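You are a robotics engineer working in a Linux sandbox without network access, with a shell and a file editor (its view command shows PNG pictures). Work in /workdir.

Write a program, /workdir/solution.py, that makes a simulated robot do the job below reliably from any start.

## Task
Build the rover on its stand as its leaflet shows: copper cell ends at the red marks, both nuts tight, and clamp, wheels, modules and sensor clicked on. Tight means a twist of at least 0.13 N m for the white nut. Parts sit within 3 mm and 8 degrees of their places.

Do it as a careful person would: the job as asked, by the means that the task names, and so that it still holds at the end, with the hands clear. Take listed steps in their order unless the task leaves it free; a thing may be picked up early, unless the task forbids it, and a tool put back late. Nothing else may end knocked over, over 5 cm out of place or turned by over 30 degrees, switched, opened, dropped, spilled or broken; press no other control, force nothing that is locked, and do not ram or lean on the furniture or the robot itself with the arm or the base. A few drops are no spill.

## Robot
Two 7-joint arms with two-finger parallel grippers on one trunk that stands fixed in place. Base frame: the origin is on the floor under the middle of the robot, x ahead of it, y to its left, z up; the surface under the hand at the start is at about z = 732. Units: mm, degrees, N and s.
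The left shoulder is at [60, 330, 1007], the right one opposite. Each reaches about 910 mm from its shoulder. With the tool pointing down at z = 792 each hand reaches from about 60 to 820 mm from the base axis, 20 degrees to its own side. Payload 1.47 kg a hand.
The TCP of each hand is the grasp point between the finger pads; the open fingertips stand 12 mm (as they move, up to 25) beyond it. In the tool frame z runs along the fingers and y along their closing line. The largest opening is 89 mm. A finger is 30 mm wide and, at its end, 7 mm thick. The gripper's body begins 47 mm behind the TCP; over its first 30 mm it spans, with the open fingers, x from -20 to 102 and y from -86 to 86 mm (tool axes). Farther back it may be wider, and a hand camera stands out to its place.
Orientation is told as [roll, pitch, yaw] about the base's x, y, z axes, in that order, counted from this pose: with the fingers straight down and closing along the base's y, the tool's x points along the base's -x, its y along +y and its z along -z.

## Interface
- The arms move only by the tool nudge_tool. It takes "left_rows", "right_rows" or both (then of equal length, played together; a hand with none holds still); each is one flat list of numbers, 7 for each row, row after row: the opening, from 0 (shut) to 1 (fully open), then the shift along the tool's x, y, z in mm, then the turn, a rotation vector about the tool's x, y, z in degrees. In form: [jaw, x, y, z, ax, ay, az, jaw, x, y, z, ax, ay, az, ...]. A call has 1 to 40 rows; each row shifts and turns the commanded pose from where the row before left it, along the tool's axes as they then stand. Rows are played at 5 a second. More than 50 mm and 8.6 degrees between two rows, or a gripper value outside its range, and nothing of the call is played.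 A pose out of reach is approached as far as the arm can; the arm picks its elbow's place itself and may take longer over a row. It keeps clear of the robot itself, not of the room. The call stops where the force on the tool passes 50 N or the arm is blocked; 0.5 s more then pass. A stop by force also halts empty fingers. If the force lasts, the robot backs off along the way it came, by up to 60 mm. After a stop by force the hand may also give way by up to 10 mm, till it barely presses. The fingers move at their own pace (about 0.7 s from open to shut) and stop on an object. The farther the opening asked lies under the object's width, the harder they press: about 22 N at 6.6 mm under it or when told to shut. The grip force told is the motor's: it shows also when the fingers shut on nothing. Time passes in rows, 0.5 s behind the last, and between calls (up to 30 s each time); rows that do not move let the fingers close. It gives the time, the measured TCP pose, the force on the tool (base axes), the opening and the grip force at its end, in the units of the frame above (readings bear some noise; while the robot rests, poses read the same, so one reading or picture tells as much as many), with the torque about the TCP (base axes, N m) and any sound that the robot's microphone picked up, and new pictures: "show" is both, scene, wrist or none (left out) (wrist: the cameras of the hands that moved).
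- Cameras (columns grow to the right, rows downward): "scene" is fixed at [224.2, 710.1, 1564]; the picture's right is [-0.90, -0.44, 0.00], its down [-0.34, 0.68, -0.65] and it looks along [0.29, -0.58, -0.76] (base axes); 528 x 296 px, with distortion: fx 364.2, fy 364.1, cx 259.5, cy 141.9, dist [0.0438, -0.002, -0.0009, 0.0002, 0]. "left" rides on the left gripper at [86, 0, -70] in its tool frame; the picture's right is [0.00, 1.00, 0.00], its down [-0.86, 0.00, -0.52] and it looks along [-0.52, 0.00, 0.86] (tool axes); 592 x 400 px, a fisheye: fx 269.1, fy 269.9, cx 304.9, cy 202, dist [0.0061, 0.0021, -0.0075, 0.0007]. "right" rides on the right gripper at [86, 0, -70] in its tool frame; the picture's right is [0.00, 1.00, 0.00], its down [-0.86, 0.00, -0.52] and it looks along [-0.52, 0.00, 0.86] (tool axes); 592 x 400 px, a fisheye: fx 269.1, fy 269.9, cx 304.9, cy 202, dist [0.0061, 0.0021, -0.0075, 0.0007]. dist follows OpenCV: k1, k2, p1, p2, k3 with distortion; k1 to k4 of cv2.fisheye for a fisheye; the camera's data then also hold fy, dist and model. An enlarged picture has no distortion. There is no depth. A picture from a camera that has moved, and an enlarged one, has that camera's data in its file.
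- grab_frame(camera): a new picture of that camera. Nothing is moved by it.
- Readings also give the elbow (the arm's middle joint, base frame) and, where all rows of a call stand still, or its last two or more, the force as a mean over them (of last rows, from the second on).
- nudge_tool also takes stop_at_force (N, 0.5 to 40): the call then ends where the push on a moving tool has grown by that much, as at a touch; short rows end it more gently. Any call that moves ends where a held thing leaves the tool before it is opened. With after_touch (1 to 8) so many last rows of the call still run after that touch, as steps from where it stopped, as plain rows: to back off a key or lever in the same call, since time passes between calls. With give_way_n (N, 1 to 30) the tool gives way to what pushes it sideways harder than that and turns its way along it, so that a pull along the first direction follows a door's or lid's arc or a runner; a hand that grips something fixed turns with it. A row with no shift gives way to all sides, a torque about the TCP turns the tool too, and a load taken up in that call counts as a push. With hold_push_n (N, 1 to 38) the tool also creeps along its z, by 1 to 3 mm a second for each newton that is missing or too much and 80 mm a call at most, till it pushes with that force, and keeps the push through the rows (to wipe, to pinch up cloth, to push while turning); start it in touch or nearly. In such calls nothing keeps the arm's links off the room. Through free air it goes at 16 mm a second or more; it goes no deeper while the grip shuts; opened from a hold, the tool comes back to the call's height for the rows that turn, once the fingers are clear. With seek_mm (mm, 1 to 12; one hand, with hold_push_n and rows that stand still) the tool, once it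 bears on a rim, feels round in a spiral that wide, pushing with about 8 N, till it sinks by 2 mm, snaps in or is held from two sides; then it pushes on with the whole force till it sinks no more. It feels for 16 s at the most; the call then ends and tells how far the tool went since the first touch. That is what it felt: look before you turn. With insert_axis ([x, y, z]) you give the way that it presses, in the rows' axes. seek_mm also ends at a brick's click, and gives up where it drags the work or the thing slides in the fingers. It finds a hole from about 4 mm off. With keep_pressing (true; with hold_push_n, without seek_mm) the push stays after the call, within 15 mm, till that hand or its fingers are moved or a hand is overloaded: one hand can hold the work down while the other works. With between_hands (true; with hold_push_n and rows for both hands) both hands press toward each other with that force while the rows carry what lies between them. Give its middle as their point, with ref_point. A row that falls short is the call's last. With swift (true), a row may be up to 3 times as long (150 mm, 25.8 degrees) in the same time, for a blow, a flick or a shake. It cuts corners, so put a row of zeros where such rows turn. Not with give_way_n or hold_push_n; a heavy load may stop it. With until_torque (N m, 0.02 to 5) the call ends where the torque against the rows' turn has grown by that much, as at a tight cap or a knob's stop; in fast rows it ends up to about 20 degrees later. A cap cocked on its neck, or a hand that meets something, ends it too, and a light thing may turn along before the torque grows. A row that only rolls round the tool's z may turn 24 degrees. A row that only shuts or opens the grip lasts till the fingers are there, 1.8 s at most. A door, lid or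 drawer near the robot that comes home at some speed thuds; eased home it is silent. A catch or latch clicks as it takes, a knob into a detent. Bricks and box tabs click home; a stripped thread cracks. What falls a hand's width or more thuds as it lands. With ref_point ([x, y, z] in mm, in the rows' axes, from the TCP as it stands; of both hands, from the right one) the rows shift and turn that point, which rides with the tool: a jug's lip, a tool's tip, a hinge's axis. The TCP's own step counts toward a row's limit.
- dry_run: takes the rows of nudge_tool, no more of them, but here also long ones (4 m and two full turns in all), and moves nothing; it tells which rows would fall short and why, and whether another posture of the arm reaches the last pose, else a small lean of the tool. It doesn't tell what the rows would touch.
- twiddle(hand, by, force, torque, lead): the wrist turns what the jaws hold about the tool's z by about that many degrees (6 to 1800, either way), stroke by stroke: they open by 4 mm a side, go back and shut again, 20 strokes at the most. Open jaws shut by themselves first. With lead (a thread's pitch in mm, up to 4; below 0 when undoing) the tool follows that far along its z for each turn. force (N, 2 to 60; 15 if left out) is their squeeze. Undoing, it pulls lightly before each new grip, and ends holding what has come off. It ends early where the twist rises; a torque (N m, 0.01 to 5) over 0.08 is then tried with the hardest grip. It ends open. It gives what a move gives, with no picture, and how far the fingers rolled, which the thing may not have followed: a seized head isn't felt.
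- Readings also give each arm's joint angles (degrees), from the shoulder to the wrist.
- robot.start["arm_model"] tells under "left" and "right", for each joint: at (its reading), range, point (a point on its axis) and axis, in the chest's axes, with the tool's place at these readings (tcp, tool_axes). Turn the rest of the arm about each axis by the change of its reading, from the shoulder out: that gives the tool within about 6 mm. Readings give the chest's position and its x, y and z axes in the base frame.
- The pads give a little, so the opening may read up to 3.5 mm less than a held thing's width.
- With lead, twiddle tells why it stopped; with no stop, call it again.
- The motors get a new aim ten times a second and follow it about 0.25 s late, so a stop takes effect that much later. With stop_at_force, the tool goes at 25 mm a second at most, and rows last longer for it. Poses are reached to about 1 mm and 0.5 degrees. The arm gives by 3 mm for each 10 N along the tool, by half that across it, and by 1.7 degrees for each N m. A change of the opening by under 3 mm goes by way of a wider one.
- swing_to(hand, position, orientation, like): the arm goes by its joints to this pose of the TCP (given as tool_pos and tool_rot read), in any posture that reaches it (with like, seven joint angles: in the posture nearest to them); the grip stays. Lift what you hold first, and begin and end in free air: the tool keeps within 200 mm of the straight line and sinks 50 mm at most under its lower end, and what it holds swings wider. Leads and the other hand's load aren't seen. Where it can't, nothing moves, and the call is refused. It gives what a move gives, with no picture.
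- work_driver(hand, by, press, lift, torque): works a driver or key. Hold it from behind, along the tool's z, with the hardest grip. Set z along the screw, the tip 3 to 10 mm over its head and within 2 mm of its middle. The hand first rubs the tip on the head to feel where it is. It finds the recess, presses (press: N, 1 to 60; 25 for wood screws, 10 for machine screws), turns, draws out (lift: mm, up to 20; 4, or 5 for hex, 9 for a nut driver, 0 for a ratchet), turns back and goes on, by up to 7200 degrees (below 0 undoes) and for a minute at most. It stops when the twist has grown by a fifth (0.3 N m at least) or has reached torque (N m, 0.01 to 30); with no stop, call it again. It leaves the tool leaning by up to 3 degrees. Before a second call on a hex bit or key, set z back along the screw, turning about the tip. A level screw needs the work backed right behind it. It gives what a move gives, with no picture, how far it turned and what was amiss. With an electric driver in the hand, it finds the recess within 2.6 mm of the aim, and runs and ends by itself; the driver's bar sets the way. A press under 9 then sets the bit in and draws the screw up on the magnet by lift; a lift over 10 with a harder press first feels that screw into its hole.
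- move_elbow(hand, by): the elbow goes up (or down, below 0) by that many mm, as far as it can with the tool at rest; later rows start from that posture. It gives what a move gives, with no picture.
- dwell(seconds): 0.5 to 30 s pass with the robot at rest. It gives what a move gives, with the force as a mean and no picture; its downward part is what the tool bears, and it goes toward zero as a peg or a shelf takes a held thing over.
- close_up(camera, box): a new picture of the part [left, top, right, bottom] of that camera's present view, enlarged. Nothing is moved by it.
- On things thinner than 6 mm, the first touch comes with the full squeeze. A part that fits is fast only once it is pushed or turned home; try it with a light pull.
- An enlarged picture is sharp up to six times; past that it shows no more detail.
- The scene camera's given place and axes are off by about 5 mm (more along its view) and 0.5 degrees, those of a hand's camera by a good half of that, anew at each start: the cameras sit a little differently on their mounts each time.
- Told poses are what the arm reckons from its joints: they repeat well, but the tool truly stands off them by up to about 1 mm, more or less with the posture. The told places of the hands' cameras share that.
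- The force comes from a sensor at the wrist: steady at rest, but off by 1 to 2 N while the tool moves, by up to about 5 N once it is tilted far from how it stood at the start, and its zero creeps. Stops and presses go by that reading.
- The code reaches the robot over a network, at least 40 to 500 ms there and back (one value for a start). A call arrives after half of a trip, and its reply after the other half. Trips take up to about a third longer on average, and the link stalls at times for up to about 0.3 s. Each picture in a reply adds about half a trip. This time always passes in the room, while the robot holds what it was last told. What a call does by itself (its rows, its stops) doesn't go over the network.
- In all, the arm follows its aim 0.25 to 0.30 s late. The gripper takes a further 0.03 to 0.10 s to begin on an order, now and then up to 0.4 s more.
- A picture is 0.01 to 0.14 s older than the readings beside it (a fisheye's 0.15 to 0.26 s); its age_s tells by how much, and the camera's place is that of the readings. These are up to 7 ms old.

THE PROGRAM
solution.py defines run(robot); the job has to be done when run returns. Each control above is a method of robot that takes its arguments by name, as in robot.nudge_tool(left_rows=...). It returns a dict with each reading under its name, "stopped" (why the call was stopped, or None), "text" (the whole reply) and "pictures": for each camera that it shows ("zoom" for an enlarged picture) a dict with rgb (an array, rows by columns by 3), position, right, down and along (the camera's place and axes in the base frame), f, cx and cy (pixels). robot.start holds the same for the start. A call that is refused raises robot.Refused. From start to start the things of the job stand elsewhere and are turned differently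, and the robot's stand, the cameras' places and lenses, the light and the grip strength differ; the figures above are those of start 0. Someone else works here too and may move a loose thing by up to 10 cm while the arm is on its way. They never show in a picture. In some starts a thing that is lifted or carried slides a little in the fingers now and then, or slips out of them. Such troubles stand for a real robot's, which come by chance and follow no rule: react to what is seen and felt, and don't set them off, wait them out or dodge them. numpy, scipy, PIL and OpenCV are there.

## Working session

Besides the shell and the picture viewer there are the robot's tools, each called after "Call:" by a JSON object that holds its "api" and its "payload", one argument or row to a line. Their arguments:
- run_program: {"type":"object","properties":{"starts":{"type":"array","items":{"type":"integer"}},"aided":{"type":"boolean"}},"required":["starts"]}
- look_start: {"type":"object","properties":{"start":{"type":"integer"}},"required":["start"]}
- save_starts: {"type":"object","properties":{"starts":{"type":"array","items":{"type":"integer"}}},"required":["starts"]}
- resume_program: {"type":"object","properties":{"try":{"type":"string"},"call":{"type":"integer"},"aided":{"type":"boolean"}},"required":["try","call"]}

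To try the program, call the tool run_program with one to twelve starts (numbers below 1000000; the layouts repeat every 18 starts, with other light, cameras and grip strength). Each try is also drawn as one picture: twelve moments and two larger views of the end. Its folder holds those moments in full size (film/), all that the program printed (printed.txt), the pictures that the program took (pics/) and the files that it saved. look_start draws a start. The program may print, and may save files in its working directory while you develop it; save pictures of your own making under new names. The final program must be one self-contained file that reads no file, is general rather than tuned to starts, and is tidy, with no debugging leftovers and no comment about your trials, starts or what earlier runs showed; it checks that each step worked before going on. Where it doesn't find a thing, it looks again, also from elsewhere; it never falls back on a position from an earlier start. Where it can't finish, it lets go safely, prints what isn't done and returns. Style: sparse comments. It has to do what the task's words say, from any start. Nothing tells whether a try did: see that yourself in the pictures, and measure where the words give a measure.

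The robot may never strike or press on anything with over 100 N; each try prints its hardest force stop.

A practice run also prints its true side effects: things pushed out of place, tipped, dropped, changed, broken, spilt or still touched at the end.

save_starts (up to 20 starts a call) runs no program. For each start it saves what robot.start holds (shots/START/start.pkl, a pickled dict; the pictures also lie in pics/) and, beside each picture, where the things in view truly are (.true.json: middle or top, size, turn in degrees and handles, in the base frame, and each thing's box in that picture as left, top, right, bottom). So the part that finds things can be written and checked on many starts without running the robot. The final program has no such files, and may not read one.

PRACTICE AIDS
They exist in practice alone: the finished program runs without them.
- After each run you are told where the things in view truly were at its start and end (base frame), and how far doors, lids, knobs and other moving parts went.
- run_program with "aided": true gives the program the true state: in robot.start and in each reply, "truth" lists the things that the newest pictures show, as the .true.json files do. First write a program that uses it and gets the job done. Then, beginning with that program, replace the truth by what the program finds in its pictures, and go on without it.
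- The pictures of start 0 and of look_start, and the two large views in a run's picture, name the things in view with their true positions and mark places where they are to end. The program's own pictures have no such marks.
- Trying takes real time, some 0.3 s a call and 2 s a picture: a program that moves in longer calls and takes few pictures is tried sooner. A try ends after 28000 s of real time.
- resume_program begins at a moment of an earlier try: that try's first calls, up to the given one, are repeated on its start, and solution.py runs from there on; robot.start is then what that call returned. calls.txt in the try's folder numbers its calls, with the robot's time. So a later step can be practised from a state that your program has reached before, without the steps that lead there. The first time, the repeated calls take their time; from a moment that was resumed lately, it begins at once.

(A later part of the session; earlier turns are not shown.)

```bash
cd /workdir; cat src/a_geom.py src/b_view.py src/c_edge.py src/c_match.py
```

```text
"""Builds the rover kit on its stand. Parts are found by fitting solid models to hand-camera pictures."""
import itertools
from contextlib import suppress
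from functools import lru_cache, partial, reduce

import cv2
import numpy as np
from scipy import ndimage
from scipy.optimize import least_squares
from scipy.spatial import ConvexHull
from scipy.spatial.transform import Rotation

# ---------------------------------------------------------------- geometry (mm, degrees)

X, Y, Z = np.eye(3)
DOWN = np.diag([-1.0, 1.0, -1.0])


def unit(v):
    return v / np.maximum(np.linalg.norm(v, axis=-1, keepdims=True), 1e-9)


def turn(vector):
    return Rotation.from_rotvec(vector, degrees=True).as_matrix()


def turn_of(matrix):
    return Rotation.from_matrix(matrix).as_rotvec(degrees=True)


def frame(position=(0, 0, 0), axes=None):
    T = np.eye(4)
    T[:3, 3] = position
    if axes is not None:
        T[:3, :3] = axes
    return T


def inverse(T):
    return frame(-T[:3, :3].T @ T[:3, 3], T[:3, :3].T)


def apply(T, points):
    return np.asarray(points, float) @ T[:3, :3].T + T[:3, 3]


def shifted(T, by):
    return frame(T[:3, 3] + by, T[:3, :3])


def turned(T, vector, about=None):
    about = T[:3, 3] if about is None else about
    R = turn(vector)
    return frame(about + R @ (T[:3, 3] - about), R @ T[:3, :3])


def moved(T, twist):
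    return turned(shifted(T, twist[:3]), twist[3:])


def twist_between(A, B):
    return np.r_[B[:3, 3] - A[:3, 3], turn_of(B[:3, :3] @ A[:3, :3].T)]


def apart(A, B):
    return np.linalg.norm(A[:3, 3] - B[:3, 3]), np.linalg.norm(turn_of(A[:3, :3].T @ B[:3, :3]))


def heading(v):
    return np.degrees(np.arctan2(v[1], v[0]))


def hand_axes(yaw, lean=0.0):
    """Fingers down at lean 0; a positive lean raises the camera's side."""
    return turn(Z * yaw) @ turn(Y * lean) @ DOWN


def split_yaw(tool):
    """A tool's orientation as a yaw after a tilt."""
    _, _, z, w = Rotation.from_matrix(tool[:3, :3] @ DOWN).as_quat()
    yaw = 2 * np.degrees(np.arctan2(z, w))
    return yaw, turn_of(turn(-Z * yaw) @ tool[:3, :3] @ DOWN)


def angle(u, v):
    return np.degrees(np.arccos(np.clip(u @ v, -1, 1)))


def onto(u, v):
    """The smallest turn that takes one direction to another."""
    axis = np.cross(u, v)
    if np.linalg.norm(axis) < 1e-6:
        axis = np.cross(u, np.eye(3)[np.argmin(np.abs(u))])
    return turn(unit(axis) * angle(u, v))


def surface(boxes, spacing):
    points = []
    for lo, hi in boxes:
        grid = np.stack(np.meshgrid(*[np.linspace(a, b, int((b - a) / spacing + 0.8) + 1) for a, b in zip(lo, hi)]), -1).reshape(-1, 3)
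        points.append(grid[((grid == lo) | (grid == hi)).any(1)])
    return np.vstack(points)


class Shape:
    """Boxes and cylinders, with marks that only show as edges."""

    def __init__(self):
        self.boxes, self.rods, self.lines, self.rings, self.fillets = [], [], [], [], []

    def box(self, x, y, z, tint, edges=True, fillet=0.0):
        lo, hi = np.sort(np.array([x, y, z], float), axis=1).T
        self.boxes.append((lo + 0.3 * fillet, hi - 0.3 * fillet, tint))
        lo, hi = lo + fillet, hi - fillet
        for k in range(3 * edges):
            for a, b in itertools.product((lo, hi), repeat=2):
                p, q = lo.copy(), hi.copy()
                p[k - 1] = q[k - 1] = a[k - 1]
                p[k - 2] = q[k - 2] = b[k - 2]
                if fillet:
                    self.fillets.append((k, (p + q) / 2, fillet, (q - p)[k] / 2, tint))
                else:
                    self.lines.append((p, q))
        return self

    def rod(self, axis, centre, radius, length, tint):
        centre = np.array(centre, float)
        self.rods.append((axis, centre, radius, length / 2, tint))
        for side in (-0.5, 0.5):
            self.ring(axis, centre + np.eye(3)[axis] * side * length, radius)
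        return self

    def ring(self, axis, centre, radius):
        self.rings.append((axis, np.array(centre, float), radius))
        return self

    def outline(self, x, y, z):
        corners = np.array([(x[0], y[0], z), (x[1], y[0], z), (x[1], y[1], z), (x[0], y[1], z)], float)
        self.lines += [(corners[k - 1], corners[k]) for k in range(4)]
        return self

    def pocket(self, x, y, inner, wall, floor, top, bevel, tint):
        def span(grow):
            return (x - inner[0] / 2 - grow, x + inner[0] / 2 + grow), (y - inner[1] / 2 - grow, y + inner[1] / 2 + grow)

        (ox, oy), (ix, iy) = span(wall), span(bevel)
        for k in (0, 1):
            self.box((ox[k], ix[k]), oy, (floor, top), tint, False).box(ox, (oy[k], iy[k]), (floor, top), tint, False)
        self.lines += [(np.array([a, b, floor]), np.array([a, b, top])) for a in ox for b in oy]
        return self.outline(ox, oy, floor).outline(ox, oy, top).outline(ix, iy, top)

    def tints(self):
        return sorted({solid[-1] for solid in self.boxes + self.rods})

    def bounds(self):
        half = [np.where(np.arange(3) == axis, h, r) for axis, _, r, h, _ in self.rods]
        return ([(lo, hi) for lo, hi, _ in self.boxes]
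                + [(rod[1] - h, rod[1] + h) for rod, h in zip(self.rods, half)])

    def extent(self):
        lo, hi = zip(*self.bounds())
        return np.min(lo, 0), np.max(hi, 0)

    def centroid(self):
        lo, hi = np.array(self.bounds()).transpose(1, 0, 2)
        return np.average((lo + hi) / 2, axis=0, weights=(hi - lo).prod(1))

    def edge_points(self, eye, step):
        lines = list(self.lines)
        for axis, centre, radius, half, _ in self.rods + self.fillets:
            along = np.eye(3)[axis]
            out = (eye - centre) * (1 - along)
            cos = min(radius / max(np.linalg.norm(out), 1e-6), 1.0)
            for side in (-1, 1):
                p = centre + radius * (unit(out) * cos + side * np.cross(along, unit(out)) * np.sqrt(1 - cos ** 2))
                lines.append((p - half * along, p + half * along))
        points, tangents = [], []
        for p, q in lines:
            n = int(np.linalg.norm(q - p) / step + 0.37)
            points.append(p + (np.arange(n)[:, None] + 0.5) / max(n, 1) * (q - p))
            tangents.append(np.tile(unit(q - p), (n, 1)))
        for axis, centre, radius in self.rings:
            a = np.linspace(0, 2 * np.pi, max(16, int(6.3 * radius / step + 0.37)), endpoint=False)[:, None]
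            u, v = np.eye(3)[axis - 2], np.eye(3)[axis - 1]
            points.append(centre + radius * (np.cos(a) * u + np.sin(a) * v))
            tangents.append(np.cos(a) * v - np.sin(a) * u)
        return np.vstack(points), np.vstack(tangents)

    def corners(self):
        """Points that span the shape's hull."""
        points = [np.array(list(itertools.product(*zip(lo, hi)))) for lo, hi, _ in self.boxes]
        a = np.radians(np.arange(0, 360, 15))[:, None]
        for axis, centre, radius, half, _ in self.rods:
            rim = centre + radius * (np.cos(a) * np.eye(3)[axis - 2] + np.sin(a) * np.eye(3)[axis - 1])
            points += [rim + side * half * np.eye(3)[axis] for side in (-1, 1)]
        return np.vstack(points)

    def cast(self, eye, points, grow=0.0):
        """Where the lines from eye to points first meet the shape (1 = at the point), and its tint there."""
        o = np.broadcast_to(eye, points.shape).T.astype(np.float32, order="C")
        d = (points - eye).T.astype(np.float32, order="C")
        d[np.abs(d) < 1e-6] = 1e-6
        first, tints = np.full(len(points), np.inf, np.float32), np.full(len(points), -1)

        def slab(k, lo, hi):
            a, b = (float(lo - grow) - o[k]) / d[k], (float(hi + grow) - o[k]) / d[k]
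            return np.minimum(a, b), np.maximum(a, b)

        def meet(tint, *spans):
            enter, leave = (reduce(pick, ends) for pick, ends in zip((np.maximum, np.minimum), zip(*spans)))
            hit = (enter < leave) & (enter > 0) & (enter < first)
            first[hit], tints[hit] = enter[hit], tint

        for lo, hi, tint in self.boxes:
            meet(tint, *(slab(k, lo[k], hi[k]) for k in range(3)))
        for k, centre, radius, half, tint in self.rods:
            u, v = o[k - 1] - float(centre[k - 1]), o[k - 2] - float(centre[k - 2])
            square = d[k - 1] ** 2 + d[k - 2] ** 2
            mid = -(d[k - 1] * u + d[k - 2] * v) / square
            miss = (d[k - 1] * v - d[k - 2] * u) ** 2 / square
            reach = np.sqrt(np.maximum((radius + grow) ** 2 - miss, 0) / square)
            meet(tint, (mid - reach, mid + reach), slab(k, centre[k] - half, centre[k] + half))
        return first, tints


def both(half):
    return -half, half


# ---------------------------------------------------------------- pictures

MAT, TABLE, PALE, STEEL, DARK, WHITE, ORANGE, COPPER, RED, YELLOW, GREEN, TEAL, BLUE, PURPLE = range(14)
HUES = {ORANGE: (15, 8, 0.45), COPPER: (25, 9, 0.55), RED: (0, 11, 0.3), YELLOW: (50, 10, 0.38),
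        GREEN: (128, 26, 0.13), TEAL: (178, 18, 0.25), BLUE: (228, 14, 0.2), PURPLE: (259, 14, 0.2)}
MAT_COLOUR = np.float32([1.09, 1.01, 0.89])


def ramp(x, low, high):
    return np.clip((x - low) / (high - low), 0, 1)


def chroma(colours):
    r, g, b = np.moveaxis(colours, -1, 0)
    light = (r + g + b) / 3
    return light, (r - (g + b) / 2) / (light + 0.1), 0.866 * (g - b) / (light + 0.1)


def classify(colours):
    """How well colours match each tint, from 0 to 1; white is neutral and the mat's lightness is 1."""
    light, a, b = chroma(colours)
    depth, hue = np.hypot(a, b), np.degrees(np.arctan2(b, a))
    out = np.zeros((PURPLE + 1,) + light.shape, np.float32)
    for tint, (middle, spread, least) in HUES.items():
        out[tint] = ramp(depth, 0.6 * least, 1.2 * least) * ramp(np.abs((hue - middle + 180) % 360 - 180), 1.8 * spread, 0.7 * spread)
    out[RED] *= ramp(light, 0.12, 0.24)
    warm, aside, lit = 0.79 * a + 0.61 * b, np.abs(0.79 * b - 0.61 * a), ramp(light, 0.35, 0.55)
    out[MAT] = lit * ramp(np.hypot(warm - 0.155, aside), 0.07, 0.035)
    out[TABLE] = lit * ramp(warm, 0.07, 0.11) * ramp(warm, 0.45, 0.35) * ramp(aside - 0.15 * warm, 0.06, 0.03)
    out[DARK] = ramp(light - 0.25 * ramp(depth, 0.1, 0.04), 0.55, 0.35) * ramp(depth, 0.5, 0.3)
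    out[WHITE] = ramp(light, 0.6, 1.05) * ramp(depth, 0.12, 0.06)
    out[STEEL] = ramp(depth, 0.4, 0.25) * (1 - 0.7 * out[MAT])
    out[PALE] = lit * ramp(depth, 0.35, 0.25) * (1 - 0.4 * out[MAT])
    return out


def even_out(rgb, balance):
    """The picture with its colour cast removed and the mat brought to lightness 1 all over."""
    image = rgb.astype(np.float32) / balance
    small = cv2.resize(image, None, fx=0.125, fy=0.125, interpolation=cv2.INTER_AREA)
    level = max(np.percentile(small.mean(2), 70), 10.0)
    weight = classify(small / level)[MAT] ** 2
    if weight.mean() > 0.05:
        level = (weight * small.mean(2)).sum() / weight.sum()
    local = (cv2.GaussianBlur(weight * small.mean(2), (0, 0), 6) + 0.02 * level) / (cv2.GaussianBlur(weight, (0, 0), 6) + 0.02)
    return image / cv2.resize(np.float32(local), image.shape[1::-1])[..., None]


def project(lens, camera, points):
    x, y, z = np.moveaxis((points - camera[:3, 3]) @ camera[:3, :3], -1, 0)
    if lens.get("model") == "fisheye":
        r = np.maximum(np.hypot(x, y), 1e-9)
        t = np.arctan2(r, z)
        scale = t * np.polyval([*lens["dist"][::-1], 1], t * t) / r
    else:
        scale = 1 / np.maximum(z, 1e-3)
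    return np.stack([lens["cx"] + lens["f"] * x * scale, lens["cy"] + lens.get("fy", lens["f"]) * y * scale], -1)


class View:
    """A picture with its camera's pose (columns: right, down, along) and the things in the hand that cover part of it."""

    def __init__(self, picture, camera, balance, covers=()):
        self.lens = {k: v for k, v in picture.items() if k != "rgb"}
        self.image = even_out(picture["rgb"], balance)
        self.camera, self.covers = camera, list(covers)

    @property
    def eye(self):
        return self.camera[:3, 3]

    def project(self, points):
        return project(self.lens, self.camera, points)

    def shows(self, points, margin=6):
        u, v = np.moveaxis(self.project(points), -1, 0)
        rows, columns = self.image.shape[:2]
        inside = (u > margin) & (v > margin) & (u < columns - margin) & (v < rows - margin)
        return inside & (unit(points - self.eye) @ self.camera[:3, 2] > 0.52)

    def hides(self, points, others=()):
        hidden = np.zeros(len(points), bool)
        for shapes, grow in ((self.covers, 0.8), (others, -0.05)):
            for shape, pose in shapes:
                back = inverse(pose)
                hidden |= shape.cast(apply(back, self.eye), apply(back, points), grow)[0] < 1
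        return hidden

    def pixel_size(self, points):
        return np.median(np.linalg.norm(points - self.eye, axis=-1)) / self.lens["f"]

    def sample(self, points):
        uv = self.project(points).astype(np.float32)
        return cv2.remap(self.image, uv[..., 0], uv[..., 1], cv2.INTER_LINEAR, borderMode=cv2.BORDER_REPLICATE)


def told_camera(picture):
    axes = Rotation.from_matrix(np.column_stack([picture[k] for k in ("right", "down", "along")])).as_matrix()
    return frame(picture["position"], axes)


def visible_edges(shape, pose, view, step, others=()):
    """Edge points of a shape that a view shows, with their directions and the normals of their sight planes."""
    eye = apply(inverse(pose), view.eye)
    local, tangents = shape.edge_points(eye, step)
    points, tangents = apply(pose, local), tangents @ pose[:3, :3].T
    normals = np.cross(tangents, unit(points - view.eye))
    keep = view.shows(points) & (np.linalg.norm(normals, axis=1) > 0.3)
    keep[keep] = shape.cast(eye, local[keep], -0.04)[0] > 1
    keep[keep] = ~view.hides(points[keep], others)
    return points[keep], tangents[keep], unit(normals[keep])


def edge_profiles(view, points, tangents, normals, width):
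    pixel = view.pixel_size(points)
    step = max(0.6 * pixel, width / 30)
    offsets = np.arange(-int(width / step) - 3, int(width / step) + 4) * step
    colours = np.mean([view.sample((points + tangents * s * pixel)[:, None] + offsets[:, None] * normals[:, None])
                       for s in (-3, -1.5, 0, 1.5, 3)], axis=0)
    slope = ndimage.gaussian_filter1d(colours, 1.1, axis=1, order=1, mode="nearest")
    return offsets, np.linalg.norm(slope, axis=2) / (colours.mean(2) + 0.25)


def nearest_edges(offsets, strength, spread):
    """For each profile the offset of its likeliest edge, and how far to trust it."""
    a, b, c = strength[:, :-2], strength[:, 1:-1], strength[:, 2:]
    at = offsets[1:-1] + (offsets[1] - offsets[0]) * np.clip((a - c) / np.minimum(2 * (a - 2 * b + c), -1e-9), -0.5, 0.5)
    trust = np.where((b > a) & (b >= c), b ** 2 / (b ** 2 + 0.05 ** 2), 0) * np.exp(-0.5 * (at / spread) ** 2)
    best = (np.arange(len(b)), (trust * b ** 0.3).argmax(1))
    return at[best], trust[best]


def freedoms(axes=np.eye(3), **spread):
    """Twists of one standard deviation along (x, y, z) and about (a, b, c) some axes, in the order given."""
    twists = np.kron(np.eye(2), axes.T)
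    return np.array([twists["xyzabc".index(name)] * size for name, size in spread.items()])


def edge_motion(points, normals, pose, freedom):
    return np.hstack([normals, np.radians(np.cross(points - pose[:3, 3], normals))]) @ freedom.T


def search_edges(shape, pose, views, freedom, others):
    """The best match on a grid over the first three freedoms."""
    step = np.linalg.norm(np.ptp(shape.extent(), axis=0)) / 40
    seen = [(view, *visible_edges(shape, pose, view, step, others)) for view in views]
    seen = [(view, p, t, n, edge_motion(p, n, pose, freedom[:3])) for view, p, t, n in seen if len(p) > 5]
    if not seen:
        return np.zeros(3)
    reach = 2.5 * np.percentile(np.abs(np.vstack([s[4] for s in seen])), 85, axis=0)
    pitch = max(0.25, reach.prod() ** (1 / 3) / 11)
    grid = np.stack(np.meshgrid(*[np.linspace(-2.5, 2.5, 2 * int(r / pitch + 0.7) + 1) * (r > 0.3 * pitch) for r in reach]), -1).reshape(-1, 3)
    score, count = np.zeros(len(grid)), 0
    for view, points, tangents, normals, motion in seen:
        offsets, strength = edge_profiles(view, points, tangents, normals, 1.5 * reach.max() + 1)
        spacing = offsets[1] - offsets[0]
        table = ndimage.gaussian_filter1d(strength ** 2 / (strength ** 2 + 0.06 ** 2), 0.4 * pitch / spacing, axis=1)
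        table[:, [0, -1]] = np.median(table)
        index = np.clip(np.float32(grid) @ np.float32(motion.T / spacing) + np.float32(len(offsets) / 2), 0, len(offsets) - 1)
        score += np.float32(table).ravel()[index.astype(np.int32) + np.arange(len(points), dtype=np.int32) * len(offsets)].sum(1)
        count += len(points)
    return grid[np.argmax(score / count - 0.004 * (grid ** 2).sum(1))]


class Fit:
    """A shape's pose matched to the edges in some views. quality is the share of its edges that were found;

    evidence also grows with their number."""

    def __init__(self, shape, pose, views, freedom, others=(), search=True):
        u, step = np.zeros(len(freedom)), np.linalg.norm(np.ptp(shape.extent(), axis=0)) / 70
        if search:
            u[:3] = search_edges(shape, pose, views, freedom, others)
        self.quality, self.evidence, self.information = 0.0, 0.0, np.zeros((6, 6))
        for spread in (0.9, 0.6, 0.45, 0.3, 0.25):
            self.pose = moved(pose, u @ freedom)
            rows = []
            for view in views:
                points, tangents, normals = visible_edges(shape, self.pose, view, step, others)
                if len(points) > 5:
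                    width = max(spread, 0.8 * view.pixel_size(points))
                    gap, trust = nearest_edges(*edge_profiles(view, points, tangents, normals, 2.5 * width), width)
                    rows.append(np.column_stack([edge_motion(points, normals, self.pose, np.eye(6)), gap, trust, trust / width ** 2]))
            if not rows:
                return
            rows = np.vstack(rows)
            J, gap, weight = rows[:, :6], rows[:, 6], rows[:, 8] / 4
            self.quality, self.information = rows[:, 7].mean(), J.T @ (J * weight[:, None])
            self.evidence = (self.quality - 0.4) * len(rows)
            u += np.linalg.solve(freedom @ self.information @ freedom.T + np.eye(len(u)), freedom @ J.T @ (weight * gap) - u)
        self.pose = moved(pose, u @ freedom)


class Plan:
    """Tints on a level grid, blended from the views that see it steeply but without the lamp's glare."""

    def __init__(self, views, centre, half, step, others=()):
        xs, ys = (np.arange(-int(h / step), int(h / step) + 1) * step for h in np.broadcast_to(half, 2))
        self.points = np.stack(np.broadcast_arrays(xs[:, None], ys, 0.0), -1) + centre
        self.centre, self.step, self.eye = centre, step, views[0].eye if len(views) == 1 else None
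        self.tints, total = 0, 0
        for view in views:
            seen = view.shows(self.points)
            seen[seen] = ~view.hides(self.points[seen], others)
            distance = np.linalg.norm(view.eye - self.points, axis=-1)
            steep = (view.eye[2] - centre[2]) / distance
            weight = np.float32(seen * (300 / distance) ** 2 * steep ** 8 * (1 - 0.85 * steep ** 60))
            self.tints, total = self.tints + weight * classify(view.sample(self.points)), total + weight
        self.seen = total > 0
        self.tints = np.where(self.seen, self.tints / np.maximum(total, 1e-12), 0.3).astype(np.float32)

    def flatten(self, points):
        """Where points show on the grid's level."""
        return points if self.eye is None else self.eye + (points - self.eye) * (self.centre - self.eye)[2] / (points[..., 2:] - self.eye[2])

    def read(self, layer, points):
        index = (self.flatten(points) - self.points[0, 0])[..., :2] / self.step
        return ndimage.map_coordinates(layer, np.moveaxis(index, -1, 0), order=1)

    def draw(self, shape, pose, grid, grow=0.0):
        """The shape's tint at each grid point, or -1."""
        back, points = inverse(pose), grid.reshape(-1, 3)
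        eye = points + 300 * Z if self.eye is None else self.eye
        return shape.cast(apply(back, eye), apply(back, points), grow)[1].reshape(grid.shape[:2])

    def window(self, shape, pose):
        index = (self.flatten(apply(pose, shape.corners())) - self.points[0, 0])[:, :2] / self.step
        return tuple(slice(max(int(i.min()) - 4, 0), max(int(i.max()) + 5, 0)) for i in index.T)

    def scores(self, shape, poses):
        """For each pose, how well the shape matches when shifted from the grid's centre to each grid point."""
        tints, corners = shape.tints(), shape.corners()
        layers = [self.tints[t] for t in tints] + [(1 - self.tints[[t for t in tints if t > STEEL]].max(0)) * (0.6 + 0.4 * self.tints[TABLE])]
        rim = int(round(4 / self.step))
        for pose in poses:
            reach = np.abs(self.flatten(apply(pose, corners)) - self.centre).max(0)[:2]
            xs, ys = (np.arange(-n, n + 1) * self.step for n in (reach / self.step).astype(int) + rim + 1)
            drawn = self.draw(shape, pose, np.stack(np.broadcast_arrays(xs[:, None], ys, 0.0), -1) + self.centre)
            masks = [drawn == t for t in tints] + [ndimage.binary_dilation(drawn >= 0, iterations=rim) & (drawn < 0)]
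            shares = np.array([np.sqrt(m.sum()) * (1 if t > STEEL else 0.5) for m, t in zip(masks, tints)])
            shares = np.r_[0.65 * shares / shares.sum(), 0.35]
            yield np.exp(sum(share * np.log(0.03 + np.maximum(cv2.filter2D(layer, -1, np.float32(mask / mask.sum()), borderType=cv2.BORDER_CONSTANT), 0))
                             for share, layer, mask in zip(shares, layers, masks) if share > 0))

    def match(self, shape, poses):
        """The best score at each grid point, and which pose gave it."""
        scores = list(self.scores(shape, poses))
        return np.max(scores, 0), np.argmax(scores, 0)

    def erase(self, shape, pose):
        """Takes a known thing out, so that nothing else is found in it."""
        window = self.window(shape, pose)
        self.tints[(slice(None), *window)] *= self.draw(shape, pose, self.points[window], 2.0) < 0

    def explained(self, things):
        """How far known things account for the colour at each grid point."""
        share = np.zeros(self.seen.shape, np.float32)
        for shape, pose in things:
            window = self.window(shape, pose)
            drawn = self.draw(shape, pose, self.points[window])
            for tint in np.unique(drawn[drawn >= 0]):
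                near = ndimage.binary_dilation(drawn == tint, iterations=int(3 / self.step + 0.9))
                share[window] = np.maximum(share[window], near * ramp(self.tints[tint][window], 0.1, 0.7))
        return share * self.seen

    def traces(self, kind, things):
        """How much of a kind's main tint, in patches of about its size, is not accounted for."""
        layer = self.tints[kind.shape.tints()[-1]] * self.seen * (1 - self.explained(things))
        narrow, wide = (cv2.GaussianBlur(layer, (0, 0), size * kind.radius / self.step) for size in (0.6, 1.3))
        return narrow - wide
```

```bash
cd /workdir; cat src/d_parts.py src/e_arm.py src/f_hand.py
```

```text
# ---------------------------------------------------------------- the kit

TABLE_HEIGHT, STAND = 732.0, 26.0
STUDS, THREAD = (-27.0, 76.0), 5.5
SOCKETS = (-29.2, 3.3, 67.6)
SLOTS = (-26.25, -8.75, 8.75, 26.25)


def chassis_shape():
    """The chassis on its stand. Origin in the middle of the plate's top, x to the front."""
    shape = Shape().box(both(89.7), both(44.7), (-4, 0), ORANGE)
    shape.box(both(96.4), both(30), (-STAND, -1.2), TABLE, edges=False).box((7, 45), both(51.5), (-STAND, -1.2), TABLE, edges=False)
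    for side in (-1, 1):
        shape.pocket(-51, side * 33, (64.7, 18.7), 2.5, 0, 6, 1, ORANGE)
    shape.pocket(25, 0, (75, 59), 2.5, 0, 4, 1, ORANGE)
    shape.box((-57.9, -44.1), both(7.75), (0, 22), ORANGE).box((-54, -48), both(3), (22, 30.5), ORANGE)
    for x in STUDS:
        shape.box((x - 3.9, x + 3.9), both(14.8), (0, 24), ORANGE).rod(2, (x, 0, 29.2), 2.5, 10.4, STEEL)
    return shape


def motor_shape():
    shape = Shape().box((-32, 8.2), both(11.05), (0, 18), YELLOW, fillet=1.8)
    shape.rod(0, (18.4, 0, 9), 9, 21.4, STEEL).rod(0, (30.55, 0, 9), 8.45, 2.9, DARK)
    return shape.rod(2, (-20, 0, 20.5), 5, 6, WHITE).rod(2, (-20, 0, 28.3), 3, 9.6, WHITE)


def wheel_shape():
    return Shape().rod(2, (0, 0, 8), 27.93, 16, DARK).rod(2, (0, 0, 8), 19.93, 16.02, PALE)


def clamp_shape():
    return Shape().box(both(7.9), both(41.9), both(4.35), DARK).outline(both(3.2), both(3.2), 4.35).outline(both(3.2), both(3.2), -4.35)


def holder_shape():
    shape = Shape().box(both(35.4), both(26), (0, 2.7), DARK, edges=False)
    for side in (-1, 1):
        shape.box(both(36.85), (side * 25.9, side * 28.87), (0.1, 14.3), DARK)
    for x in np.arange(-2, 3) * 17.5:
        shape.box((x - 0.45, x + 0.45), both(25.9), (2.7 * (abs(x) < 30), 11), DARK)
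    return shape


def cell_shape():
    return Shape().rod(1, (0, -8.1, 0), 7.08, 33.7, TEAL).rod(1, (0, 16.2, 0), 7.08, 14.9, COPPER).rod(1, (0, 24.3, 0), 2.5, 1.3, STEEL)


def deck_shape():
    shape = Shape().box(both(76.93), both(27.92), (0, 3), PURPLE)
    for x in STUDS:
        shape.ring(2, (x - 37, 0, 3), 2.95)
    for x in SOCKETS:
        shape.pocket(x, 0, (9.15, 26.55), 2.5, 3, 10.5, 1.05, DARK)
    return shape


def nut_shape():
    return Shape().rod(2, (0, 0, 8.95), 10.5, 10.1, WHITE).rod(2, (0, 0, 2), 6.3, 4, WHITE).ring(2, (0, 0, 14), 2.75)


def plug():
    return Shape().box(both(4.4), both(13), (0, 6.3), DARK)


def module_shape(tint, top, height):
    return plug().box(both(9.4), both(17.9), (6.2, 9.4), tint).box(both(top[0]), both(top[1]), (9.4, height), DARK)


def sensor_shape():
    shape = plug().box((-5.3, -2.6), both(21.9), (6.2, 28), BLUE)
    return shape.rod(0, (1.85, -12.5, 17.85), 8, 8.9, STEEL).rod(0, (1.85, 12.5, 17.85), 8, 8.9, STEEL)


def stable_ups(corners):
    """The directions that can point up while a body with its weight at the origin lies still."""
    ups, a = [], np.radians(np.arange(0, 360, 15))
    for up in (Z, -Z, X, -X, Y, -Y, *-ConvexHull(corners).equations[:, :3]):
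        height = -(corners @ up).min()
        foot = corners[corners @ up < 0.7 - height] @ onto(up, Z).T
        if (foot[:, :2] @ [np.cos(a), np.sin(a)]).max(0).min() > 0.11 * height and all(up @ other < 0.985 for other in ups):
            ups.append(up)
    return np.array(ups)


class Kind:
    """A sort of part. pinches are ways to hold it: closing axis, width, middle and half size of the faces that the pads meet.

    spin: the axis about which it is round; flips: the axes about which half a turn leaves it the same;
    rest: how high above the table it may lie; tips: the last angle of a quarter turn that it makes by its own weight."""

    def __init__(self, name, shape, count, pinches, spin=None, flips=(), rest=0.0, tips=0.0):
        self.name, self.shape, self.count, self.spin, self.rest, self.tips = name, shape, count, spin, rest, tips
        self.pinches = [(axis, width, np.array(middle, float), np.array(half, float)) for axis, width, middle, half in pinches]
        self.corners = shape.corners()
        self.middle = np.mean(shape.extent(), axis=0)
        self.radius = np.linalg.norm(self.corners - self.middle, axis=1).max()
        self.points = surface(shape.bounds(), 6.0)
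        turns = [axis * 180 for axis in flips] if spin is None else [spin * by for by in range(15, 360, 15)]
        self.twins = [np.eye(4)] + [frame(axes=turn(vector)) for vector in turns]
        self.ups, self.faces = stable_ups(self.corners - shape.centroid()), []
        for up in self.ups:
            if all((apply(twin, up) @ axes[2]) < 0.985 for twin in self.twins for axes in self.faces):
                self.faces.append(onto(up, Z))

    def resting(self, axes, spot):
        """The pose with these axes that has the part's middle over a spot and its lowest point on it."""
        position = spot - axes @ self.middle
        position[2] = spot[2] - (self.corners @ axes[2]).min()
        return frame(position, axes)

    def level(self, axes):
        """The nearest axes with which the part lies still on a table."""
        ups = self.ups
        if self.spin is not None:
            along = ups @ self.spin[:, None]
            ups = unit(along * self.spin + np.sqrt(1 - np.minimum(along ** 2, 1)) * unit(axes[2] * (1 - self.spin)))
        return onto(axes @ ups[(ups @ axes[2]).argmax()], Z) @ axes

    def settled(self, pose, floor):
        return self.upright(self.resting(self.level(pose[:3, :3]), np.r_[apply(pose, self.middle)[:2], floor]))

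    def released(self, now, up):
        """The direction that points up when the part is let go, so that it comes to lie with another one up."""
        return unit(up + unit(np.round(now)) * np.tan(np.radians(self.tips)))

    def tilt(self, up, other):
        """The angle between two of the part's directions, up to its symmetry."""
        return min(angle(apply(twin, up), other) for twin in self.twins)

    def lies_at(self, pose, seat):
        if self.spin is None:
            swing = min(apart(pose @ twin, seat)[1] for twin in self.twins)
        else:
            swing = angle(pose[:3, :3] @ self.spin, seat[:3, :3] @ self.spin)
        return swing < 5 and np.linalg.norm(apply(pose, self.middle) - apply(seat, self.middle)) < 2.8

    def upright(self, pose):
        """The same pose, spun about the part's own axis to a standard angle if it is round."""
        if self.spin is None or abs(pose[2, :3] @ self.spin) > 0.7:
            return pose
        mark, up = np.roll(self.spin, 1), pose[2, :3]
        return pose @ frame(axes=turn(self.spin * np.degrees(np.arctan2(up @ np.cross(self.spin, mark), up @ mark))))


CHASSIS = chassis_shape()
MODULE_PINCHES = [(Y, 36, (0, 0, 8), (9, 0, 1.5)), (X, 19, (0, 0, 8), (0, 15, 1.5))]
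DECK = Kind("deck", deck_shape(), 1, [(X, 14.1, (3.3, 0, 8), (0, 15, 2.7)), (Y, 56, (3, 0, 1.5), (15, 0, 1.5))], rest=8)
WHEEL = Kind("wheel", wheel_shape(), 2, [(X, 55.9, (0, 0, 8), (0, 2, 8))], spin=Z)
MOTOR = Kind("motor", motor_shape(), 2, [(X, 64, (0, 0, 9), (0, 7, 7)), (Y, 22, (-4, 0, 9), (10, 0, 8)), (Z, 18, (4, 0, 9), (8, 9, 0))], tips=15)
HOLDER = Kind("holder", holder_shape(), 1, [(Y, 58, (0, 0, 7), (15, 0, 7)), (X, 73, (0, 0, 6), (0, 15, 5))], flips=(Z,))
CELL = Kind("cell", cell_shape(), 4, [(Y, 50, (0, 0, 0), (5, 0, 5)), (X, 14.2, (0, 0, 0), (0, 15, 2))], spin=Y, rest=3)
DRIVER = Kind("driver", module_shape(RED, (6.93, 7.95), 20.3), 1, MODULE_PINCHES, flips=(Z,))
CONTROLLER = Kind("controller", module_shape(GREEN, (4.9, 14.9), 13.95), 1, MODULE_PINCHES, flips=(Z,))
NUT = Kind("nut", nut_shape(), 2, [(Y, 21, (0, 0, 9), (2, 0, 5))], spin=Z)
SENSOR = Kind("sensor", sensor_shape(), 1, [(Y, 44, (-4, 0, 17), (1.5, 0, 10)), (Y, 42.5, (2, 0, 17.85), (4, 0, 1)), (X, 11.7, (0.5, 0, 18), (0, 15, 7))])
CLAMP = Kind("clamp", clamp_shape(), 1, [(X, 16, (0, 0, 0), (0, 42, 4.5)), (Y, 84, (0, 0, 0), (8, 0, 4.5)), (Z, 9, (0, 0, 0), (8, 42, 0))], flips=(X, Y, Z))
KINDS = [DECK, WHEEL, MOTOR, HOLDER, CELL, DRIVER, CONTROLLER, NUT, SENSOR, CLAMP]


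class Part:
    """pose is in the base frame while the part is loose; fitted is its pose on the chassis once it is in place."""

    def __init__(self, kind, pose):
        self.kind, self.pose, self.fitted, self.view = kind, pose, None, None

    @property
    def bottom(self):
        return apply(self.pose, self.kind.corners)[:, 2].min()

    @property
    def middle(self):
        return apply(self.pose, self.kind.middle)

    @property
    def propped(self):
        return angle(self.pose[2, :3], self.kind.level(self.pose[:3, :3])[2]) > 15


class Job:
    """A part's seat on the chassis or on an earlier part, and the grips that can bring it there.

    grips: fingertip place and camera heading in the base's frame, width, leans and a handicap.
    way: the direction in which the part goes on; depth: how far it travels from first touch to its seat;
    drop: how far above its seat it is let go."""

    def __init__(self, name, kind, seat, grips, depth, base=None, way=-Z, clicks=False, drop=0.0):
        self.name, self.kind, self.seat, self.depth, self.base = name, kind, seat, depth, base
        self.way, self.clicks, self.drop, self.part = way, clicks, drop, None
        self.grips = []
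        for tip, yaw, width, leans, handicap in grips:
            for side, lean, roll in itertools.product((0, 180), leans, (0, -15, 15, -30, 30) if kind is WHEEL else (0,)):
                axes = hand_axes(yaw + side, lean)
                tool = frame(np.array(tip) + Z * 15 * np.sin(np.radians(abs(lean))) - axes[:, 2] * tip_depth(width), axes)
                self.grips.append((frame(axes=turn(Z * roll)) @ inverse(seat) @ tool, width, handicap + abs(lean) / 20 + abs(roll) / 30))


def leaflet():
    jobs, level, leaning = [], (0,), (0, -12, 12)
    for side, name in ((1, "left"), (-1, "right")):
        seat = frame((-51, side * 24, 11), turn(X * -90 * side))
        jobs.append(Job(name + " motor", MOTOR, seat, [((-48, side * 33, 9), 0, 18, leaning, 0), ((-51, side * 33, 8.5), 90, 64, level, 1)], 6))
    jobs.append(Job("clamp", CLAMP, frame((-51, 0, 26.5)), [((-51, 12, 24), 90, 16, level, 0)], 9, clicks=True))
    for side, name in ((1, "left"), (-1, "right")):
        seat = frame((-71, side * 47.5, 11), turn(X * -90 * side))
        jobs.append(Job(name + " wheel", WHEEL, seat, [((-71, side * 62, 4), 90, 55.9, level, 0)], 10, way=-side * Y, clicks=True))
    holder = Job("holder", HOLDER, frame((25, 0, 0)), [((25, 0, 6.5), 0, 58, leaning, 0)], 4)
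    cells = [Job(f"cell {k + 1}", CELL, frame((x, 0, 10.4)), [((x, 0, 11.9), 0, 50, level, 0)], 11.2, holder, drop=3.7) for k, x in enumerate(SLOTS)]
    deck = Job("deck", DECK, frame((37, 0, 24)), [((40.3, 0, 28.3), 90, 14.1, leaning, 0), ((40, 0, 22), 0, 56, leaning, 1)], 11)
    nuts = [Job(name + " nut", NUT, frame((x, 0, 27)), [((x, 0, 35.7), yaw, 21, level, 0) for yaw in (0, 90)], 8)
            for name, x in zip(("rear", "front"), STUDS)]
    modules = [Job(kind.name, kind, frame((x, 0, 4.2)), [((x + dx, 0, z), 0, width, leaning, 0)], 6.5, deck, clicks=True)
               for kind, x, dx, z, width in zip((DRIVER, CONTROLLER, SENSOR), SOCKETS, (0, 0, -1), (7.7, 7.7, 14), (36, 36, 44))]
    return jobs + [holder, *cells, deck, *nuts, *modules]


# ---------------------------------------------------------------- the arms

OPEN = 88.7
STILL = [0.0] * 6
CAMERA = frame((86.4, 0, -69.5), np.array([[0, -0.855, -0.519], [1, 0, 0], [0, -0.519, 0.855]]))


class Trouble(Exception):
    """A step went wrong in a way that looking again may mend."""


class Kinematics:
    def __init__(self, model, chest):
        self.points = apply(chest, model["point"])
        self.axes = unit(np.array(model["axis"]) @ chest[:3, :3].T)
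        self.at = np.array(model["at"], float)
        self.low, self.high = np.array(model["range"], float).T
        self.tool = chest @ frame(model["tcp"], np.array(model["tool_axes"], float).T)
        self.shoulder = self.points[0]
        self.span = np.linalg.norm(np.diff(self.points[[0, 3, 4]], axis=0), axis=1).sum()

    def forward(self, q):
        R, t = np.tile(np.eye(3), (len(q), 1, 1)), np.zeros((len(q), 3))
        points, axes = [], []
        for k in range(7):
            points.append(R @ self.points[k] + t)
            axes.append(R @ self.axes[k])
            R = R @ turn((q[:, k:k + 1] - self.at[k]) * self.axes[k])
            t = points[-1] - R @ self.points[k]
        return R @ self.tool[:3, 3] + t, R @ self.tool[:3, :3], np.stack(points, 1), np.stack(axes, 1)

    def solve(self, poses):
        """Elbow-up postures for tool poses, with a cost for each that is infinite out of reach or with the wrist straight."""
        poses = np.array(poses).reshape(-1, 4, 4)
        out = poses[:, :3, 3] - 247 * poses[:, :3, 2] - self.shoulder
        bearing = np.degrees(np.arctan2(out[:, 1], out[:, 0]))
        rest = np.tile([0.0, 10, 0, 110, 0, 60, 0], (len(poses), 1))
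        rest[:, 0] = bearing * self.axes[0, 2]
        _, R, _, axes = self.forward(rest)
        swing = Rotation.from_matrix(poses[:, :3, :3] @ R.transpose(0, 2, 1)).as_quat()
        roll = 2 * np.degrees(np.arctan2((swing[:, :3] * axes[:, 6]).sum(1), swing[:, 3]))
        rest[:, 6] = (roll + 180) % 360 - 180
        q, weight = rest.copy(), np.array([1, 0.3, 1, 0.3, 1, 0.3, 0.0])
        for step in range(45):
            q = np.clip(q, self.low + 10, self.high - 10)
            t, R, points, axes = self.forward(q)
            error = np.hstack([(poses[:, :3, 3] - t) / 4, turn_of(poses[:, :3, :3] @ R.transpose(0, 2, 1))])
            J = np.concatenate([np.radians(np.cross(axes, t[:, None] - points)) / 4, axes], 2)
            stiff = 0.01 + 50 * ((q < self.low + 10.01) | (q > self.high - 10.01))
            pull = 0.01 * weight * (rest - q) * 0.3 * (step < 30)
            move = np.linalg.solve(J @ J.transpose(0, 2, 1) + stiff[:, :, None] * np.eye(7),
                                   J @ error[:, :, None] + pull[:, :, None])[:, :, 0]
            q = q + move * np.minimum(1, 20 / np.abs(move).max(1, keepdims=True).clip(1e-9))
        slack = self.span - np.linalg.norm(points[:, 4] - self.shoulder, axis=1)
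        margin = np.minimum(q - self.low, self.high - q).min(1)
        cost = np.maximum(35 - margin, 0) / 15 + np.maximum(40 - slack, 0) / 15 + np.maximum(32 - q[:, 5], 0) / 10
        fine = (np.abs(error).max(1) < 0.5) & (slack > 6) & (q[:, 5] > 18) & (points[:, 3, 2] > self.shoulder[2] - 20)
        return q, np.where(fine, cost, np.inf)


def tip_depth(gap):
    """How far the fingertips stand beyond the TCP at an opening."""
    return np.sqrt(52.5 ** 2 - (gap / 2 - 10) ** 2) - 27.7


def fingers(gap):
    shape, tip, g = Shape(), tip_depth(gap), gap / 2
    for s in (-1, 1):
        shape.box(both(15), (s * g, s * (g + 6.7)), (tip - 38, tip), DARK)
        shape.box(both(8), (s * (g + 6), s * (g + 13.2)), (tip - 40, tip - 8), DARK)
        shape.box(both(12.5), (s * (g + 2), s * (g + 20)), (-75, tip - 39), DARK)
        shape.box(both(8), (s * (g + 15), s * (g + 34)), (-80, tip - 50), DARK)
        shape.box(both(6), (s * (g + 25), s * (g + 52 - 0.11 * gap)), (-90, tip - 60), DARK)
    return shape.box((-22, 27), both(52), (-110, -45), DARK)


@lru_cache(None)
def hand_points(gap):
    """Points on the fingertips and on the rest of the hand, in the tool's frame."""
    boxes = fingers(gap).bounds()
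    body = Shape().box((73, 109), both(20), (-98, -62), DARK).box((27, 80), both(15), (-125, -90), DARK)
    body.box((-55, -30), both(14), (-115, -80), DARK).box(both(38), both(42), (-290, -125), DARK)
    return surface(boxes[0:2] + boxes[5:7], 5.0), surface(boxes[2:5] + boxes[7:] + body.bounds(), 14.0)


class Link:
    """The robot and its latest readings."""

    def __init__(self, robot):
        self.robot, self.readings, self.snaps = robot, dict(robot.start), 0

    def call(self, control, **arguments):
        try:
            reply = getattr(self.robot, control)(**arguments)
        except self.robot.Refused as refusal:
            raise Trouble(f"{control} was refused: {refusal}") from refusal
        if "time_s" in reply:
            self.readings = reply
        self.snaps += any("snap" in line or "click" in line for line in reply["text"].splitlines() if line.startswith("heard"))
        return reply


class Hand:
    """An arm with its gripper and camera. aim is the pose that it was last told to hold.

    bias takes the tool's readings to the frame in which the camera's place is told.
    setbacks are the goals at which something went wrong."""

    def __init__(self, link, name, side):
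        self.link, self.name, self.side = link, name, side
        start = link.readings
        chest = frame(start["chest position"], np.array(start["chest axes"]).T)
        self.arm = Kinematics(start["arm_model"][name], chest)
        self.lens = {k: v for k, v in start["pictures"][name].items() if k != "rgb"}
        self.size = np.array(start["pictures"][name]["rgb"].shape[1::-1])
        self.bias = np.zeros(3)
        self.aim, self.goal, self.opening, self.setbacks = self.pose, self.pose, OPEN, []
        self.mount, self.balance, self.chassis = np.eye(4), np.float32([1.04, 1, 0.92]), None

    def reading(self, what):
        return np.array(self.link.readings[f"{self.name}_{what}"], float)

    @property
    def pose(self):
        return frame(self.reading("tool_pos") + self.bias, Rotation.from_euler("xyz", self.reading("tool_rot"), degrees=True).as_matrix() @ DOWN)

    @property
    def gap(self):
        return float(self.reading("finger_gap"))

    def effort(self, poses):
        """How awkward poses are for the arm, counting setbacks near them."""
        poses = np.array(poses)
        cost = self.arm.solve(poses)[1]
        for setback in self.setbacks:
            cost += 1.5 * (np.linalg.norm((poses - setback)[:, :3, 3], axis=1) < 50) * (np.abs(poses - setback)[:, :3, :3].max((1, 2)) < 0.2)
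        return cost

    def rows(self, path, step):
        rows, here = [], self.aim
        for goal in path:
            shift, swing = goal[:3, 3] - here[:3, 3], turn_of(here[:3, :3].T @ goal[:3, :3])
            n = int(max(1, np.ceil(np.linalg.norm(shift) / step), np.ceil(np.linalg.norm(swing) / 8.0)))
            rows += [[*((here[:3, :3] @ turn(swing * k / n)).T @ shift / n), *(swing / n)] for k in range(n)]
            here = goal
        return rows

    def play(self, rows, **options):
        jaw = float(np.clip(self.opening / OPEN, 0, 1))
        for k in range(0, len(rows), 40):
            flat = [float(v) for row in rows[k:k + 40] for v in (jaw, *row)]
            reply = self.link.call("nudge_tool", **{self.name + "_rows": flat}, **options)
            if reply["stopped"]:
                break
        if reply["stopped"] or "hold_push_n" in options or "give_way_n" in options:
            self.aim = self.pose
        return reply

    def move(self, *path, step=40.0, **options):
        self.goal = path[-1]
        reply = self.play(self.rows(path, step) + [STILL], **options)
        if not reply["stopped"]:
            self.aim = path[-1]
        return reply

    def reach(self, *path, step=40.0):
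        """A move through free air that has to arrive."""
        start = self.aim
        for _ in range(2):
            stopped = self.move(*path, step=step)["stopped"]
            shift, swing = apart(self.pose, path[-1])
            if shift < 2.5 and swing < 1.2:
                return
            self.aim, path = self.pose, path[-1:]
            if stopped or shift > 15:
                break
        self.setbacks.append(start)
        raise Trouble(f"the {self.name} hand did not arrive ({stopped or 'out of reach'})")

    def set_opening(self, opening):
        self.opening = opening
        return self.play([STILL])

    def press(self, way, force, rows=(STILL,) * 5, **options):
        return self.play(rows, hold_push_n=force, insert_axis=(way @ self.aim[:3, :3]).tolist(), **options)

    def swing(self, goal):
        angles = Rotation.from_matrix(goal[:3, :3] @ DOWN).as_euler("xyz", degrees=True)
        self.link.call("swing_to", hand=self.name, position=goal[:3, 3].tolist(), orientation=angles.tolist(), like=self.arm.solve(goal)[0][0].tolist())
        self.aim = goal if apart(goal, self.pose)[0] < 2.5 else self.pose

    def sweep(self, start, goal):
        """Poses from start to goal, turning the way round that the wrist allows, and more upright or drawn in on the way if need be."""
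        def bearing(T):
            return heading(T[:3, 3] - 247 * T[:3, 2] - self.arm.shoulder)

        (yaw, tilt), (end_yaw, end_tilt) = split_yaw(start), split_yaw(goal)
        wrist = (self.arm.solve(goal)[0][0, 6] - self.reading("joint angles")[6]) * (self.arm.axes[6] @ self.arm.tool[:3, 2])
        roll = bearing(goal) - bearing(start) - wrist
        by = (end_yaw - yaw - roll + 180) % 360 - 180 + roll
        n = int(max(np.linalg.norm(goal[:3, 3] - start[:3, 3]) / 38, np.hypot(by, np.linalg.norm(end_tilt - tilt)) / 7.5)) + 1
        inward, best = unit((self.arm.shoulder - (start + goal)[:3, 3] / 2) * (1, 1, 0)), None
        for retreat, righting in itertools.product((0, 60, 130, -70), (0, 0.5, 1)):
            path = [frame(start[:3, 3] + s * (goal - start)[:3, 3] + inward * retreat * np.sin(np.pi * s),
                          turn(Z * (yaw + s * by)) @ turn((tilt + s * (end_tilt - tilt)) * (1 - righting * np.sin(np.pi * s))) @ DOWN)
                    for s in np.linspace(0, 1, max(n, abs(retreat) // 12) + 1)]
            missed = np.isinf(self.arm.solve(path[1:])[1][:-1]).sum()
            if best is None or missed < best[0]:
                best = missed, path
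            if not missed:
                break
        return best[1]

    @property
    def contorted(self):
        """Whether the arm has left the posture that the plans assume."""
        return np.abs(self.reading("joint angles") - self.arm.solve(self.pose)[0][0]).max() > 80

    def view(self, picture):
        told = told_camera(picture)
        view = View(picture, told @ self.mount, self.balance)
        view.told, view.tool = told, told @ inverse(CAMERA)
        view.covers = [(fingers(self.gap), view.tool)]
        return view

    def look(self, points=None):
        """The whole picture, or an enlargement that takes in the points."""
        if points is None:
            view = self.view(self.link.call("grab_frame", camera=self.name)["pictures"][self.name])
        else:
            uv = project(self.lens, self.pose @ CAMERA @ self.mount, np.array(points, float))
            half = np.clip(np.ptp(uv, axis=0).max() / 2 + 4, 42, 160)
            u, v = np.clip((uv.min(0) + uv.max(0)) / 2, half, self.size - 1 - half)
            box = [int(round(c)) for c in (u - half, v - half, u + half, v + half)]
            view = self.view(self.link.call("close_up", camera=self.name, box=box)["pictures"]["zoom"])
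        change = (view.tool - self.pose)[:3, 3]
        self.bias, self.aim = self.bias + change, shifted(self.aim, change)
        return view

    def command(self, view, goal):
        """What to tell the arm so that the tool, placed as in the view, comes to the goal."""
        return moved(self.aim, twist_between(view.tool, goal))


def sighting(target, yaw, lean, distance):
    """A tool pose whose camera looks at the target from a distance."""
    axes = hand_axes(yaw, lean)
    return frame(target - distance * axes @ CAMERA[:3, 2] - axes @ CAMERA[:3, 3], axes)
```

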